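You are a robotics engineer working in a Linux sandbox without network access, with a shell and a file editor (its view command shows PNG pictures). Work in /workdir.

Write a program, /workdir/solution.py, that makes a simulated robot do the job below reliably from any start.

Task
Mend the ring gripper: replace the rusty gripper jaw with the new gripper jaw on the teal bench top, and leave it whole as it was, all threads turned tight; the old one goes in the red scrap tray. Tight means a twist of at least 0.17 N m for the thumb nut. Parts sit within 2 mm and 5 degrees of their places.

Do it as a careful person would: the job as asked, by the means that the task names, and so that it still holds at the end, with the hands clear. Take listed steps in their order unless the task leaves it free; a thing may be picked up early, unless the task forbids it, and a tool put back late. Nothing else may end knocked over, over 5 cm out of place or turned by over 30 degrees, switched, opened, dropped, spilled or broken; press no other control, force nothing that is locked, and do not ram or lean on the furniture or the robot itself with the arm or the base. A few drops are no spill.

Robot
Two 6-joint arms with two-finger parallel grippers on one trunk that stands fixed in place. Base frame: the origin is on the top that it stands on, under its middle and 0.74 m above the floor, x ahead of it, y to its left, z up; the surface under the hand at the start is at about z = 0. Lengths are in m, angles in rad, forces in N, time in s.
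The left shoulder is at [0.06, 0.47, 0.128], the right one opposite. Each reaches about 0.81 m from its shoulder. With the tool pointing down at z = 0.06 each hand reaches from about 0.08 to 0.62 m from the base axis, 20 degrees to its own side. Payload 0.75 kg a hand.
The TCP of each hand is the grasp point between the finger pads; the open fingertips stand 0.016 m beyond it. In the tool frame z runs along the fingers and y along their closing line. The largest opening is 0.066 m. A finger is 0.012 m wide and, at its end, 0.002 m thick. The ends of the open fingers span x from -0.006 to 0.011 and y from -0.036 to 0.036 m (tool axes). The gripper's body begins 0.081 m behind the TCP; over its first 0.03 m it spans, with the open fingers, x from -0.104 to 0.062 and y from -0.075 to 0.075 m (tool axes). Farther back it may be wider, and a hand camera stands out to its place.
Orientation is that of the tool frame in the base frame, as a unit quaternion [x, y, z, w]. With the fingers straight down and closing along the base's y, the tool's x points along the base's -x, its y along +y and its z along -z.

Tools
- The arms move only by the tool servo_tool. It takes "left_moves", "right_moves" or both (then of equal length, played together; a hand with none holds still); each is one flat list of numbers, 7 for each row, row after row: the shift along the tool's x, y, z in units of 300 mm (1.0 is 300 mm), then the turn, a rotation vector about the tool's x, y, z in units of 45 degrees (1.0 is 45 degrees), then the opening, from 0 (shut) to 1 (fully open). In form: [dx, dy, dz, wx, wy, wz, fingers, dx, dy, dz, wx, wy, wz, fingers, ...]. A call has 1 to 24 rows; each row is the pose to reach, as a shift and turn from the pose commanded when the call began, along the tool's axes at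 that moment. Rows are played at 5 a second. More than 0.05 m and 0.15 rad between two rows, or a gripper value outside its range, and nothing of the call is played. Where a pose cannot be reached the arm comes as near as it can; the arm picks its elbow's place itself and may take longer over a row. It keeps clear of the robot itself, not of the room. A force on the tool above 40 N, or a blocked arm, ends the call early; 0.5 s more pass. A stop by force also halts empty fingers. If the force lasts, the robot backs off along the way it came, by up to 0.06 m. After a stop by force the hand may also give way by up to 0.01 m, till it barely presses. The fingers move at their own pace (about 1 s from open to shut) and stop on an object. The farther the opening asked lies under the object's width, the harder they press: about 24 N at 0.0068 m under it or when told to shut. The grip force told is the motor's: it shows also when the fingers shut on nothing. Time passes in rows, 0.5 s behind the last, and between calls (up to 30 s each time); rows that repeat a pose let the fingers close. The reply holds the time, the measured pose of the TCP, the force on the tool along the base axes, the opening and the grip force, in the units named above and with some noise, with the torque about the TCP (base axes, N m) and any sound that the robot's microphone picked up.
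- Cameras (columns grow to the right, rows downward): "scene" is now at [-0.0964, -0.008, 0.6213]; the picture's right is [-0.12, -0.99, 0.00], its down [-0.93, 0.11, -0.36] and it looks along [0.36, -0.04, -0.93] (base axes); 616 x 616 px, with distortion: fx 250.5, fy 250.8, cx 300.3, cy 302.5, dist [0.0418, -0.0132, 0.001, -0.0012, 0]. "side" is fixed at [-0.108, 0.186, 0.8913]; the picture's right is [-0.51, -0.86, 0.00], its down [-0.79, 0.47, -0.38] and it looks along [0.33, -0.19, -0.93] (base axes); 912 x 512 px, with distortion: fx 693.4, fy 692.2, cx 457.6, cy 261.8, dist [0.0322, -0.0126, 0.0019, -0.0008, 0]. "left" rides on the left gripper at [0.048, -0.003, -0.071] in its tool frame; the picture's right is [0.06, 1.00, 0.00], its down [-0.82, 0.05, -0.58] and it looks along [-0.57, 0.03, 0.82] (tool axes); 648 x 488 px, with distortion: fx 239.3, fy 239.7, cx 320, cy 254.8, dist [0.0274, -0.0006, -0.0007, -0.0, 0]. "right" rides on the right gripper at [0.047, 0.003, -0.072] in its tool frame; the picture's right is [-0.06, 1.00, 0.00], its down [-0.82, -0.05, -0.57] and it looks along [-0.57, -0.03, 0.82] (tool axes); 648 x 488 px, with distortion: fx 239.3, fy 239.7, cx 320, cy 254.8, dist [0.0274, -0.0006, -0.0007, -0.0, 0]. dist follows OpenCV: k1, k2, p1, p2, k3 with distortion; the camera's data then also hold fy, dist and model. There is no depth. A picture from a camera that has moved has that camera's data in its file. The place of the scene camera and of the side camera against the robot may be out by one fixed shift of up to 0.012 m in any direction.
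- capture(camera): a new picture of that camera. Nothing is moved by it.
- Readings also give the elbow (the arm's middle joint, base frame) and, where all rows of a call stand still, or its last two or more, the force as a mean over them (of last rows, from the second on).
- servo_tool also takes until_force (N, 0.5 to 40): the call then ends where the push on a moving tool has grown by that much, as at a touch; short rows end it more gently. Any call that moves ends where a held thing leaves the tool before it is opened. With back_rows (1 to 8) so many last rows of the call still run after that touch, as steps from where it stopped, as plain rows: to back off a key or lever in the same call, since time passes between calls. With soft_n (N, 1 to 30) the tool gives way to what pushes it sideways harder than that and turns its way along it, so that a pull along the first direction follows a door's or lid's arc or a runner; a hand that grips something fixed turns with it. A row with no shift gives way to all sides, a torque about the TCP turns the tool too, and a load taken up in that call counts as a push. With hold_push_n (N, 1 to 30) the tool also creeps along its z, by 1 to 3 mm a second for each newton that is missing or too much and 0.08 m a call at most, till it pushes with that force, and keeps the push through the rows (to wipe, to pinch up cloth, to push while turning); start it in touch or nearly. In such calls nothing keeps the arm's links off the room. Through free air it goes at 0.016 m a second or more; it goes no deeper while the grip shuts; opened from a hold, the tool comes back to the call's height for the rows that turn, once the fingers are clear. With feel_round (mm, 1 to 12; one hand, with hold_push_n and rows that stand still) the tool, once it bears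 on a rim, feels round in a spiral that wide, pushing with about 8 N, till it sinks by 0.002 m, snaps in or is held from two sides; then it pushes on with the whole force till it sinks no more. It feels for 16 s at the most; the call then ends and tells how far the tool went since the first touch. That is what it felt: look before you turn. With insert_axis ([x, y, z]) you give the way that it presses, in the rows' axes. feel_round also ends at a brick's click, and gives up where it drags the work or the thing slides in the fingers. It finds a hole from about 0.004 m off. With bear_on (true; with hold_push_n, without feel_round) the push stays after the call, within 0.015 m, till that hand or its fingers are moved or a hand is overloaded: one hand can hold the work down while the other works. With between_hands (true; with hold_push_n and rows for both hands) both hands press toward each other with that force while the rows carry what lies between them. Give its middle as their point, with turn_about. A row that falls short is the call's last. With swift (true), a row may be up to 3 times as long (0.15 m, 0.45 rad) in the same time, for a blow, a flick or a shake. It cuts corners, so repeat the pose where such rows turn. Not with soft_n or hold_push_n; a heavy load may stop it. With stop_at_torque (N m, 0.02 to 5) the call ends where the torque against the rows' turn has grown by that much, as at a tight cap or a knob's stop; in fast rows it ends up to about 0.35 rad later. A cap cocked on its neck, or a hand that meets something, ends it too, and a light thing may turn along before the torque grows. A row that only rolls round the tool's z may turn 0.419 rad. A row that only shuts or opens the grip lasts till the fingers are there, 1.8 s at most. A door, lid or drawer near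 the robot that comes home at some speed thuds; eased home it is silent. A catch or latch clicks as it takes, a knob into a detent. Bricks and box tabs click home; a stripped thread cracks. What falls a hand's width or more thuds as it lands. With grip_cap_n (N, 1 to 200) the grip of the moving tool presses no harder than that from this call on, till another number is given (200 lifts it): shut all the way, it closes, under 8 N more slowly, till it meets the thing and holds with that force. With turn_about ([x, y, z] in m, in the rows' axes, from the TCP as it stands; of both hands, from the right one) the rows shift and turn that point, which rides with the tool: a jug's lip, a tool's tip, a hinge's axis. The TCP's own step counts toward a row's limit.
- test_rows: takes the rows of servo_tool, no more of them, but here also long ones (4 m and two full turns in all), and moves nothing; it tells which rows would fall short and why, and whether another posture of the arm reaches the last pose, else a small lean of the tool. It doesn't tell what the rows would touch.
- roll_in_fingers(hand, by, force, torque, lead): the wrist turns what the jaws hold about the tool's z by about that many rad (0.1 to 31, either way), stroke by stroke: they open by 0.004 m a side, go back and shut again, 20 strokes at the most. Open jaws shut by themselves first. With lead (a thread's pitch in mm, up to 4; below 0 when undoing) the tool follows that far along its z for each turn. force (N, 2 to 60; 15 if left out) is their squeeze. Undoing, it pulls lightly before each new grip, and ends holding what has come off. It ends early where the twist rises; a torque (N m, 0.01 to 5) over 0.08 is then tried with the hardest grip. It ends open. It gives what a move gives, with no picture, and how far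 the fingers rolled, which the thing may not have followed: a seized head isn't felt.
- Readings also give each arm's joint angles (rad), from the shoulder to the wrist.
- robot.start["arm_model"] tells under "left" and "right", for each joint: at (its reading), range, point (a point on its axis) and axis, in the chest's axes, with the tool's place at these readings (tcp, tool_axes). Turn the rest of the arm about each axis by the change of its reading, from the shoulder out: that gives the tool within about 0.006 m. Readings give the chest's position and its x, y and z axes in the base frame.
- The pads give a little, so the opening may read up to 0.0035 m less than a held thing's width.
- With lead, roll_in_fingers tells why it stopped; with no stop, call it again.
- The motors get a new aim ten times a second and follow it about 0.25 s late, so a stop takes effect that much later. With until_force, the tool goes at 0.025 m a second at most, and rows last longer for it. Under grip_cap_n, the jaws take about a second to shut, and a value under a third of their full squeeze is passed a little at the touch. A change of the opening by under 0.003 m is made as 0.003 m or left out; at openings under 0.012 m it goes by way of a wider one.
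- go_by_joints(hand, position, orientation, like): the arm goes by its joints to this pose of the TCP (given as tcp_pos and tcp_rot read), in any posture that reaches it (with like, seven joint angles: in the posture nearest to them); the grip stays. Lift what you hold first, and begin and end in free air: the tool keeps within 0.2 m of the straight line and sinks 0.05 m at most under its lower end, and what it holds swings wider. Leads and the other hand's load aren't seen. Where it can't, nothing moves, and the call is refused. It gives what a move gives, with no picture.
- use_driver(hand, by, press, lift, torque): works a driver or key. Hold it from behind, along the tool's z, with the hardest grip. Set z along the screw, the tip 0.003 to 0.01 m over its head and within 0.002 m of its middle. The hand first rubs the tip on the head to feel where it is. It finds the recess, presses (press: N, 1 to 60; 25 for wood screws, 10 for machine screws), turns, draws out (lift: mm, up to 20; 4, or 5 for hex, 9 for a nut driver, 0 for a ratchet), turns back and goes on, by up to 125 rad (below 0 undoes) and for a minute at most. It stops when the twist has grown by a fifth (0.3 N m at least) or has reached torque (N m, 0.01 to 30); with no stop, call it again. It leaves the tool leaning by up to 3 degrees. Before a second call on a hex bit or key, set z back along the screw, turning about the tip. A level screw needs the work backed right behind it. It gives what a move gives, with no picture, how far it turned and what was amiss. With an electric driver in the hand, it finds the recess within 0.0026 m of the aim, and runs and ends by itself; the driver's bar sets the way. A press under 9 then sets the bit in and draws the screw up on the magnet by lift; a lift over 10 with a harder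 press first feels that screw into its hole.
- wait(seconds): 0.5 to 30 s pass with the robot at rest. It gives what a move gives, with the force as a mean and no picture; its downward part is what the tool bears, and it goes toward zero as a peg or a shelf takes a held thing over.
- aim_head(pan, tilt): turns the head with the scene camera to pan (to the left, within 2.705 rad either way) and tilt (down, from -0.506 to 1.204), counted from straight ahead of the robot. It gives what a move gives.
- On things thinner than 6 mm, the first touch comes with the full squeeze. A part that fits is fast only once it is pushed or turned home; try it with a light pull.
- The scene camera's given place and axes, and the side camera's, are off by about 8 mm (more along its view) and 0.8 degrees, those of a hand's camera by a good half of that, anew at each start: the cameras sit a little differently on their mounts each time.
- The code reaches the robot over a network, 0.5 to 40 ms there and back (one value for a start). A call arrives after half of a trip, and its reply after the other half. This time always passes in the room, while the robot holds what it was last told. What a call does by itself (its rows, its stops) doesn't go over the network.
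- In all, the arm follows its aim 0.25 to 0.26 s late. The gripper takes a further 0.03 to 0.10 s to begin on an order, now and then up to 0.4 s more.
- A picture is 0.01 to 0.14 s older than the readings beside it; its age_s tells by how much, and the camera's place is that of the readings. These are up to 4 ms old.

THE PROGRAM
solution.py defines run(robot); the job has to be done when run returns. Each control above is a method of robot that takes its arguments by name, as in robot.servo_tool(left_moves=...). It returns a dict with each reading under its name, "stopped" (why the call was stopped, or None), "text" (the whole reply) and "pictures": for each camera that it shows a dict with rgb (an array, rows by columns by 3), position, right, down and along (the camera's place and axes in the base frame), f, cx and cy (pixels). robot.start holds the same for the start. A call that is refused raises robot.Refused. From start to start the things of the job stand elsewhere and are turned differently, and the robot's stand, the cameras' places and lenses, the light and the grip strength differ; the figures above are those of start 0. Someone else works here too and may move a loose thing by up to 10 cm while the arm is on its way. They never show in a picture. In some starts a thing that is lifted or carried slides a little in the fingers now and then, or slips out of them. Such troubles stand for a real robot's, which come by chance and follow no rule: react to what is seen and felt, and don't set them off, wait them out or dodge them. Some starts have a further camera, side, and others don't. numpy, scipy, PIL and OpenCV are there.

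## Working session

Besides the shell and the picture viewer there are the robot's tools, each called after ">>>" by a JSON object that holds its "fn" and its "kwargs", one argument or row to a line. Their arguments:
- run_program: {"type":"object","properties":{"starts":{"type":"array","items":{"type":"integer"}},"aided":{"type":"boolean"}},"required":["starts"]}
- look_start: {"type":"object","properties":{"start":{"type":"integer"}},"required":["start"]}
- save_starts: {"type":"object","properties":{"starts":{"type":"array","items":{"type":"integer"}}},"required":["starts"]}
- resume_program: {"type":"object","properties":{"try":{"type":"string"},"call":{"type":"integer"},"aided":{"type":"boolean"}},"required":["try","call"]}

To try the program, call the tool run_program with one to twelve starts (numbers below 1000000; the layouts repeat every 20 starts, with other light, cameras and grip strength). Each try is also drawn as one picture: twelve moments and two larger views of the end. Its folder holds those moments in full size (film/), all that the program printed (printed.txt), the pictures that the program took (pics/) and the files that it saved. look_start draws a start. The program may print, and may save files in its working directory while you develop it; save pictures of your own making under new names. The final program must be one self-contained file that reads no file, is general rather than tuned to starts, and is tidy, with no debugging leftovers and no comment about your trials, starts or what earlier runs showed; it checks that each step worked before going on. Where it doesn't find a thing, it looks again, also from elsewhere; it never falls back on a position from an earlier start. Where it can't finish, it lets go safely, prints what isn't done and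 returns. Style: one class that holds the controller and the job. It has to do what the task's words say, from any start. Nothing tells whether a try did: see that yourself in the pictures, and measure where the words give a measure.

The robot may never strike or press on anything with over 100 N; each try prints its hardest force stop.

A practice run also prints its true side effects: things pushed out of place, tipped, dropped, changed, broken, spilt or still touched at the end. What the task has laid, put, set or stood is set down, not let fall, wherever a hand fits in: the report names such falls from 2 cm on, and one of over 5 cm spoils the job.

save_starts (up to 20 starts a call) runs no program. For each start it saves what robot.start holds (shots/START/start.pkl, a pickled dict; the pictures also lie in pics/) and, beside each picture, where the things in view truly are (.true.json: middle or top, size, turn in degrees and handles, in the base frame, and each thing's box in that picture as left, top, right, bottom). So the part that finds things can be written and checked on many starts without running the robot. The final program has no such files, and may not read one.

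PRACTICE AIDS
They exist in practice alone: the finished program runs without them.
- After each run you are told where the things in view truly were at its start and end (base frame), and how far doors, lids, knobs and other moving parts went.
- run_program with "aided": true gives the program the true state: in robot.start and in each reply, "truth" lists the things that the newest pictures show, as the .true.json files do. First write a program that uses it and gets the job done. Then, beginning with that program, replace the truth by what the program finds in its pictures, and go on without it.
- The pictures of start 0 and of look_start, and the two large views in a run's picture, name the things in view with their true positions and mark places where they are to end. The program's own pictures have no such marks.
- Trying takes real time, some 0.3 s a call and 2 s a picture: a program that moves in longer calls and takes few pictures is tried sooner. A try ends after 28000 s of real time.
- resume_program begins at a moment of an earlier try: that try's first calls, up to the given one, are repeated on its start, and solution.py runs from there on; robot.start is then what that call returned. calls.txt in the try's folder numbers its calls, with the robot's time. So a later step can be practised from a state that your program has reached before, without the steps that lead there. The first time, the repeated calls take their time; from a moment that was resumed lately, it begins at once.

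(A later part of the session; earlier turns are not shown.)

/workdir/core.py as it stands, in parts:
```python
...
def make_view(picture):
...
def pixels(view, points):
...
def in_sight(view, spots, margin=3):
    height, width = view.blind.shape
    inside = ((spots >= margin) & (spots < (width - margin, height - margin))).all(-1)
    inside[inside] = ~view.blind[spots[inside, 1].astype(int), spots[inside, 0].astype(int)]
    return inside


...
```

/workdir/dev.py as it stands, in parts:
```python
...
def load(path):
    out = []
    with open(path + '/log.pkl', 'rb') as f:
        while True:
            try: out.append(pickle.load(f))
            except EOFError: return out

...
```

View /workdir/v/m.png

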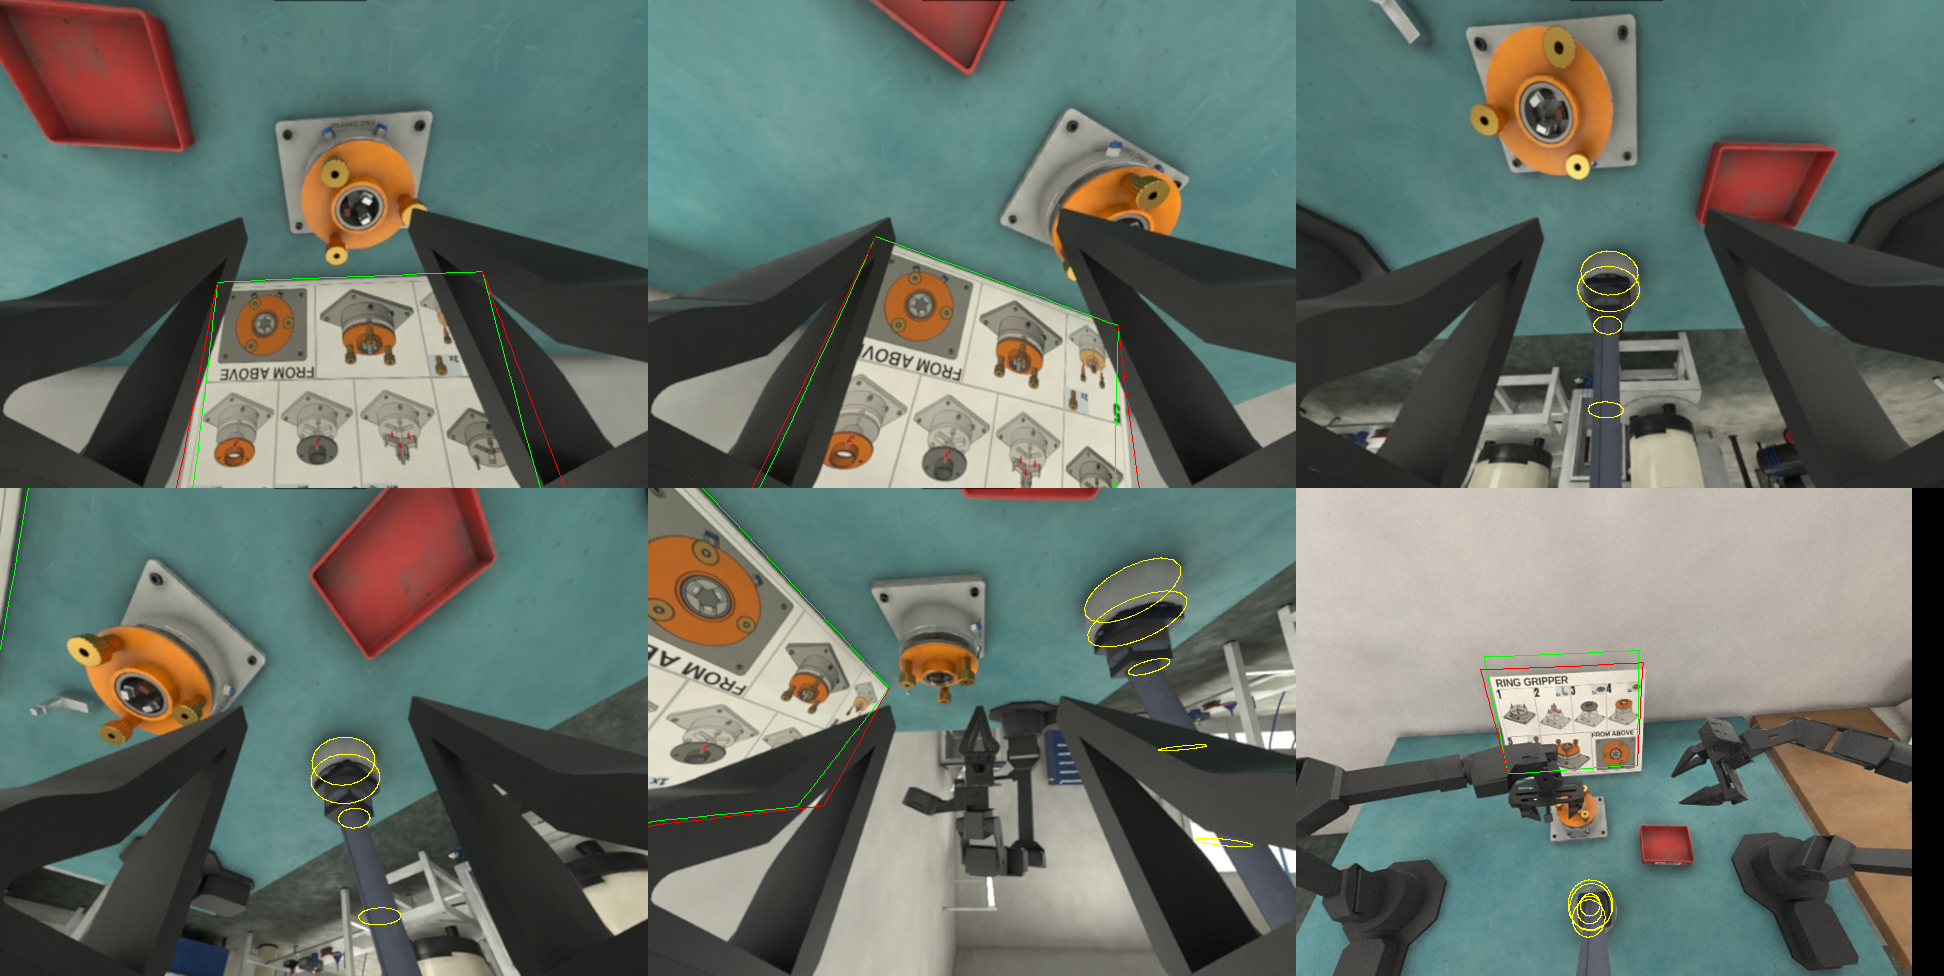

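```bash
cd /workdir
cp core.py core_v1.py; cat > an20.py <<'EOF'
from geo import *
def col(v,p):
    u=pixels(v,np.array([p]))[0].round().astype(int)
    if not in_sight(v,u[None])[0]: return None
    c=v.rgb[u[1]-1:u[1]+2,u[0]-1:u[0]+2].reshape(-1,3).mean(0)+8
    return np.log(c[0]/c[1]),np.log(c[1]/c[2]),c[1]
import json
for n in range(20):
    s=pickle.load(open(f'shots/{n}/start.pkl','rb'));T=json.load(open(f'shots/{n}/pics/000_scene.true.json'))['things']
    out=f'{n:2d}'
    for cam in ('scene','left','right'):
        v=make_view(s['pictures'][cam]);c=cv2.blur(v.rgb,(3,3)).astype(float)+8
        rg=np.log(c[...,0]/c[...,1]);gb=np.log(c[...,1]/c[...,2])
        def med(m): return '%5.2f %5.2f %3d'%(np.median(rg[m]),np.median(gb[m]),np.median(c[...,1][m])) if m.sum()>30 else ' '*15
        out+=' | T '+med((rg<-.2)&(abs(gb)<.3))
        if cam!='right': out+=' O '+med((rg>.3)&(gb>.7))+' R '+med((rg>.6)&(gb<.35))+' W '+med((abs(rg)<.15)&(abs(gb)<.25)&(c[...,1]>140))
    print(out)
EOF
python an20.py
```

```text
 0 | T -0.34  0.01 129 O  0.56  0.86 105 R  0.85  0.07  63 W  0.04  0.05 165 | T -0.31  0.04 113 O  0.59  0.85  96 R  0.68  0.16  71 W  0.05  0.08 157 | T -0.29  0.02 119
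 1 | T -0.36 -0.01 130 O  0.54  0.82 106 R  0.85  0.05  61 W  0.03  0.04 166 | T -0.37  0.02 128 O  0.54  0.83 109 R  0.72  0.09  87 W  0.00  0.07 170 | T -0.34  0.00 113
 2 | T -0.40 -0.03 121 O  0.52  0.82  99 R  0.85  0.03  58 W -0.01  0.02 166 | T -0.37 -0.04 131 O  0.51  0.87 116 R  0.88  0.03  63 W -0.00  0.03 207 | T -0.39 -0.04 131
 3 | T -0.36 -0.01 144 O  0.54  0.83 113 R  0.84  0.04  68 W  0.03  0.03 178 | T -0.34  0.00 115 O                 R                 W  0.03  0.04 149 | T -0.38 -0.03 137
 4 | T -0.37 -0.03 133 O  0.53  0.84 103 R  0.81  0.03  65 W  0.02  0.02 171 | T -0.36 -0.01 112 O  0.55  0.82  92 R  0.80  0.04  64 W -0.01  0.04 181 | T -0.37 -0.02 147
 5 | T -0.38 -0.03 146 O  0.51  0.80 119 R  0.82  0.03  73 W  0.01  0.00 186 | T -0.31  0.03 150 O  0.55  0.90 131 R  0.95  0.08  70 W  0.05  0.05 193 | T -0.31  0.01 145
 6 | T -0.41 -0.02 135 O  0.50  0.81 113 R  0.81  0.04  65 W -0.03  0.03 180 | T -0.34 -0.02 134 O  0.56  1.16 116 R  0.78  0.10  78 W  0.02  0.03 181 | T -0.39 -0.05 134
 7 | T -0.35  0.01 143 O  0.54  0.82 111 R  0.84  0.07  69 W  0.04  0.05 191 | T -0.33  0.02 126 O  0.54  1.07 116 R  0.72  0.10  78 W  0.03  0.08 198 | T -0.36  0.03 136
 8 | T -0.36 -0.01 130 O  0.53  0.81 106 R  0.79  0.05  63 W  0.02  0.04 157 | T -0.36  0.00 152 O                 R                 W  0.01  0.04 190 | T -0.41 -0.04 129
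 9 | T -0.38 -0.02 115 O  0.53  0.81  92 R  0.83  0.04  55 W  0.01  0.04 157 | T -0.43 -0.08 128 O  0.46  0.84 108 R  0.85 -0.02  55 W -0.05 -0.02 171 | T -0.41 -0.04 109
10 | T -0.36  0.01 129 O  0.55  0.84  99 R  0.84  0.07  64 W  0.03  0.06 161 | T -0.29  0.03 124 O  0.58  0.89 103 R  0.80  0.09  57 W  0.08  0.08 169 | T -0.35  0.01 132
11 | T -0.23  0.05 132 O  0.66  0.95 113 R  1.00  0.11  65 W  0.14  0.10 187 | T -0.35 -0.04 125 O  0.54  0.78 112 R  0.84  0.03  67 W  0.01  0.02 191 | T -0.37 -0.04 131
12 | T -0.36 -0.06 116 O  0.55  0.79  96 R  0.86  0.00  58 W  0.03  0.01 158 | T -0.34 -0.03 126 O  0.54  1.29 129 R  0.78  0.04  75 W  0.02  0.02 167 | T -0.29 -0.01 122
13 | T -0.37 -0.01 149 O  0.52  0.81 112 R  0.83  0.05  72 W  0.02  0.03 191 | T -0.35  0.00 127 O  0.52  0.90 113 R  0.89  0.06  56 W  0.01  0.05 196 | T -0.35 -0.01 152
14 | T -0.38 -0.07 119 O  0.54  0.80  97 R  0.80  0.00  60 W  0.02  0.00 155 | T -0.33 -0.04 124 O  0.58  0.77 100 R  0.85  0.02  37 W  0.04  0.03 176 | T -0.38 -0.07 123
15 | T -0.33  0.01 126 O  0.55  0.81 107 R  0.86  0.07  63 W  0.05  0.05 163 | T -0.33  0.02 135 O  0.55  0.85 122 R                 W  0.02  0.05 197 | T -0.37  0.00 119
16 | T -0.33  0.01 142 O  0.56  0.86 113 R  0.87  0.07  69 W  0.06  0.05 189 | T -0.36 -0.01 146 O  0.52  0.99 120 R                 W  0.01  0.03 186 | T -0.35 -0.01 139
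17 | T -0.44 -0.07 150 O  0.47  0.79 119 R  0.79 -0.02  72 W -0.05 -0.02 196 | T -0.40 -0.05 148 O  0.49  0.98 132 R  0.76  0.01  83 W -0.02  0.02 225 | T -0.41 -0.06 148
18 | T -0.28  0.03 114 O  0.61  0.87  94 R  0.89  0.09  56 W  0.10  0.08 153 | T -0.35 -0.02 105 O  0.56  0.80  98 R                 W  0.02  0.04 174 | T -0.40 -0.06 123
19 | T -0.43 -0.02 112 O  0.48  1.01  94 R  0.82  0.04  52 W -0.04  0.02 153 | T -0.31  0.03 114 O                 R                 W  0.04  0.05 156 | T -0.34  0.02 112
```

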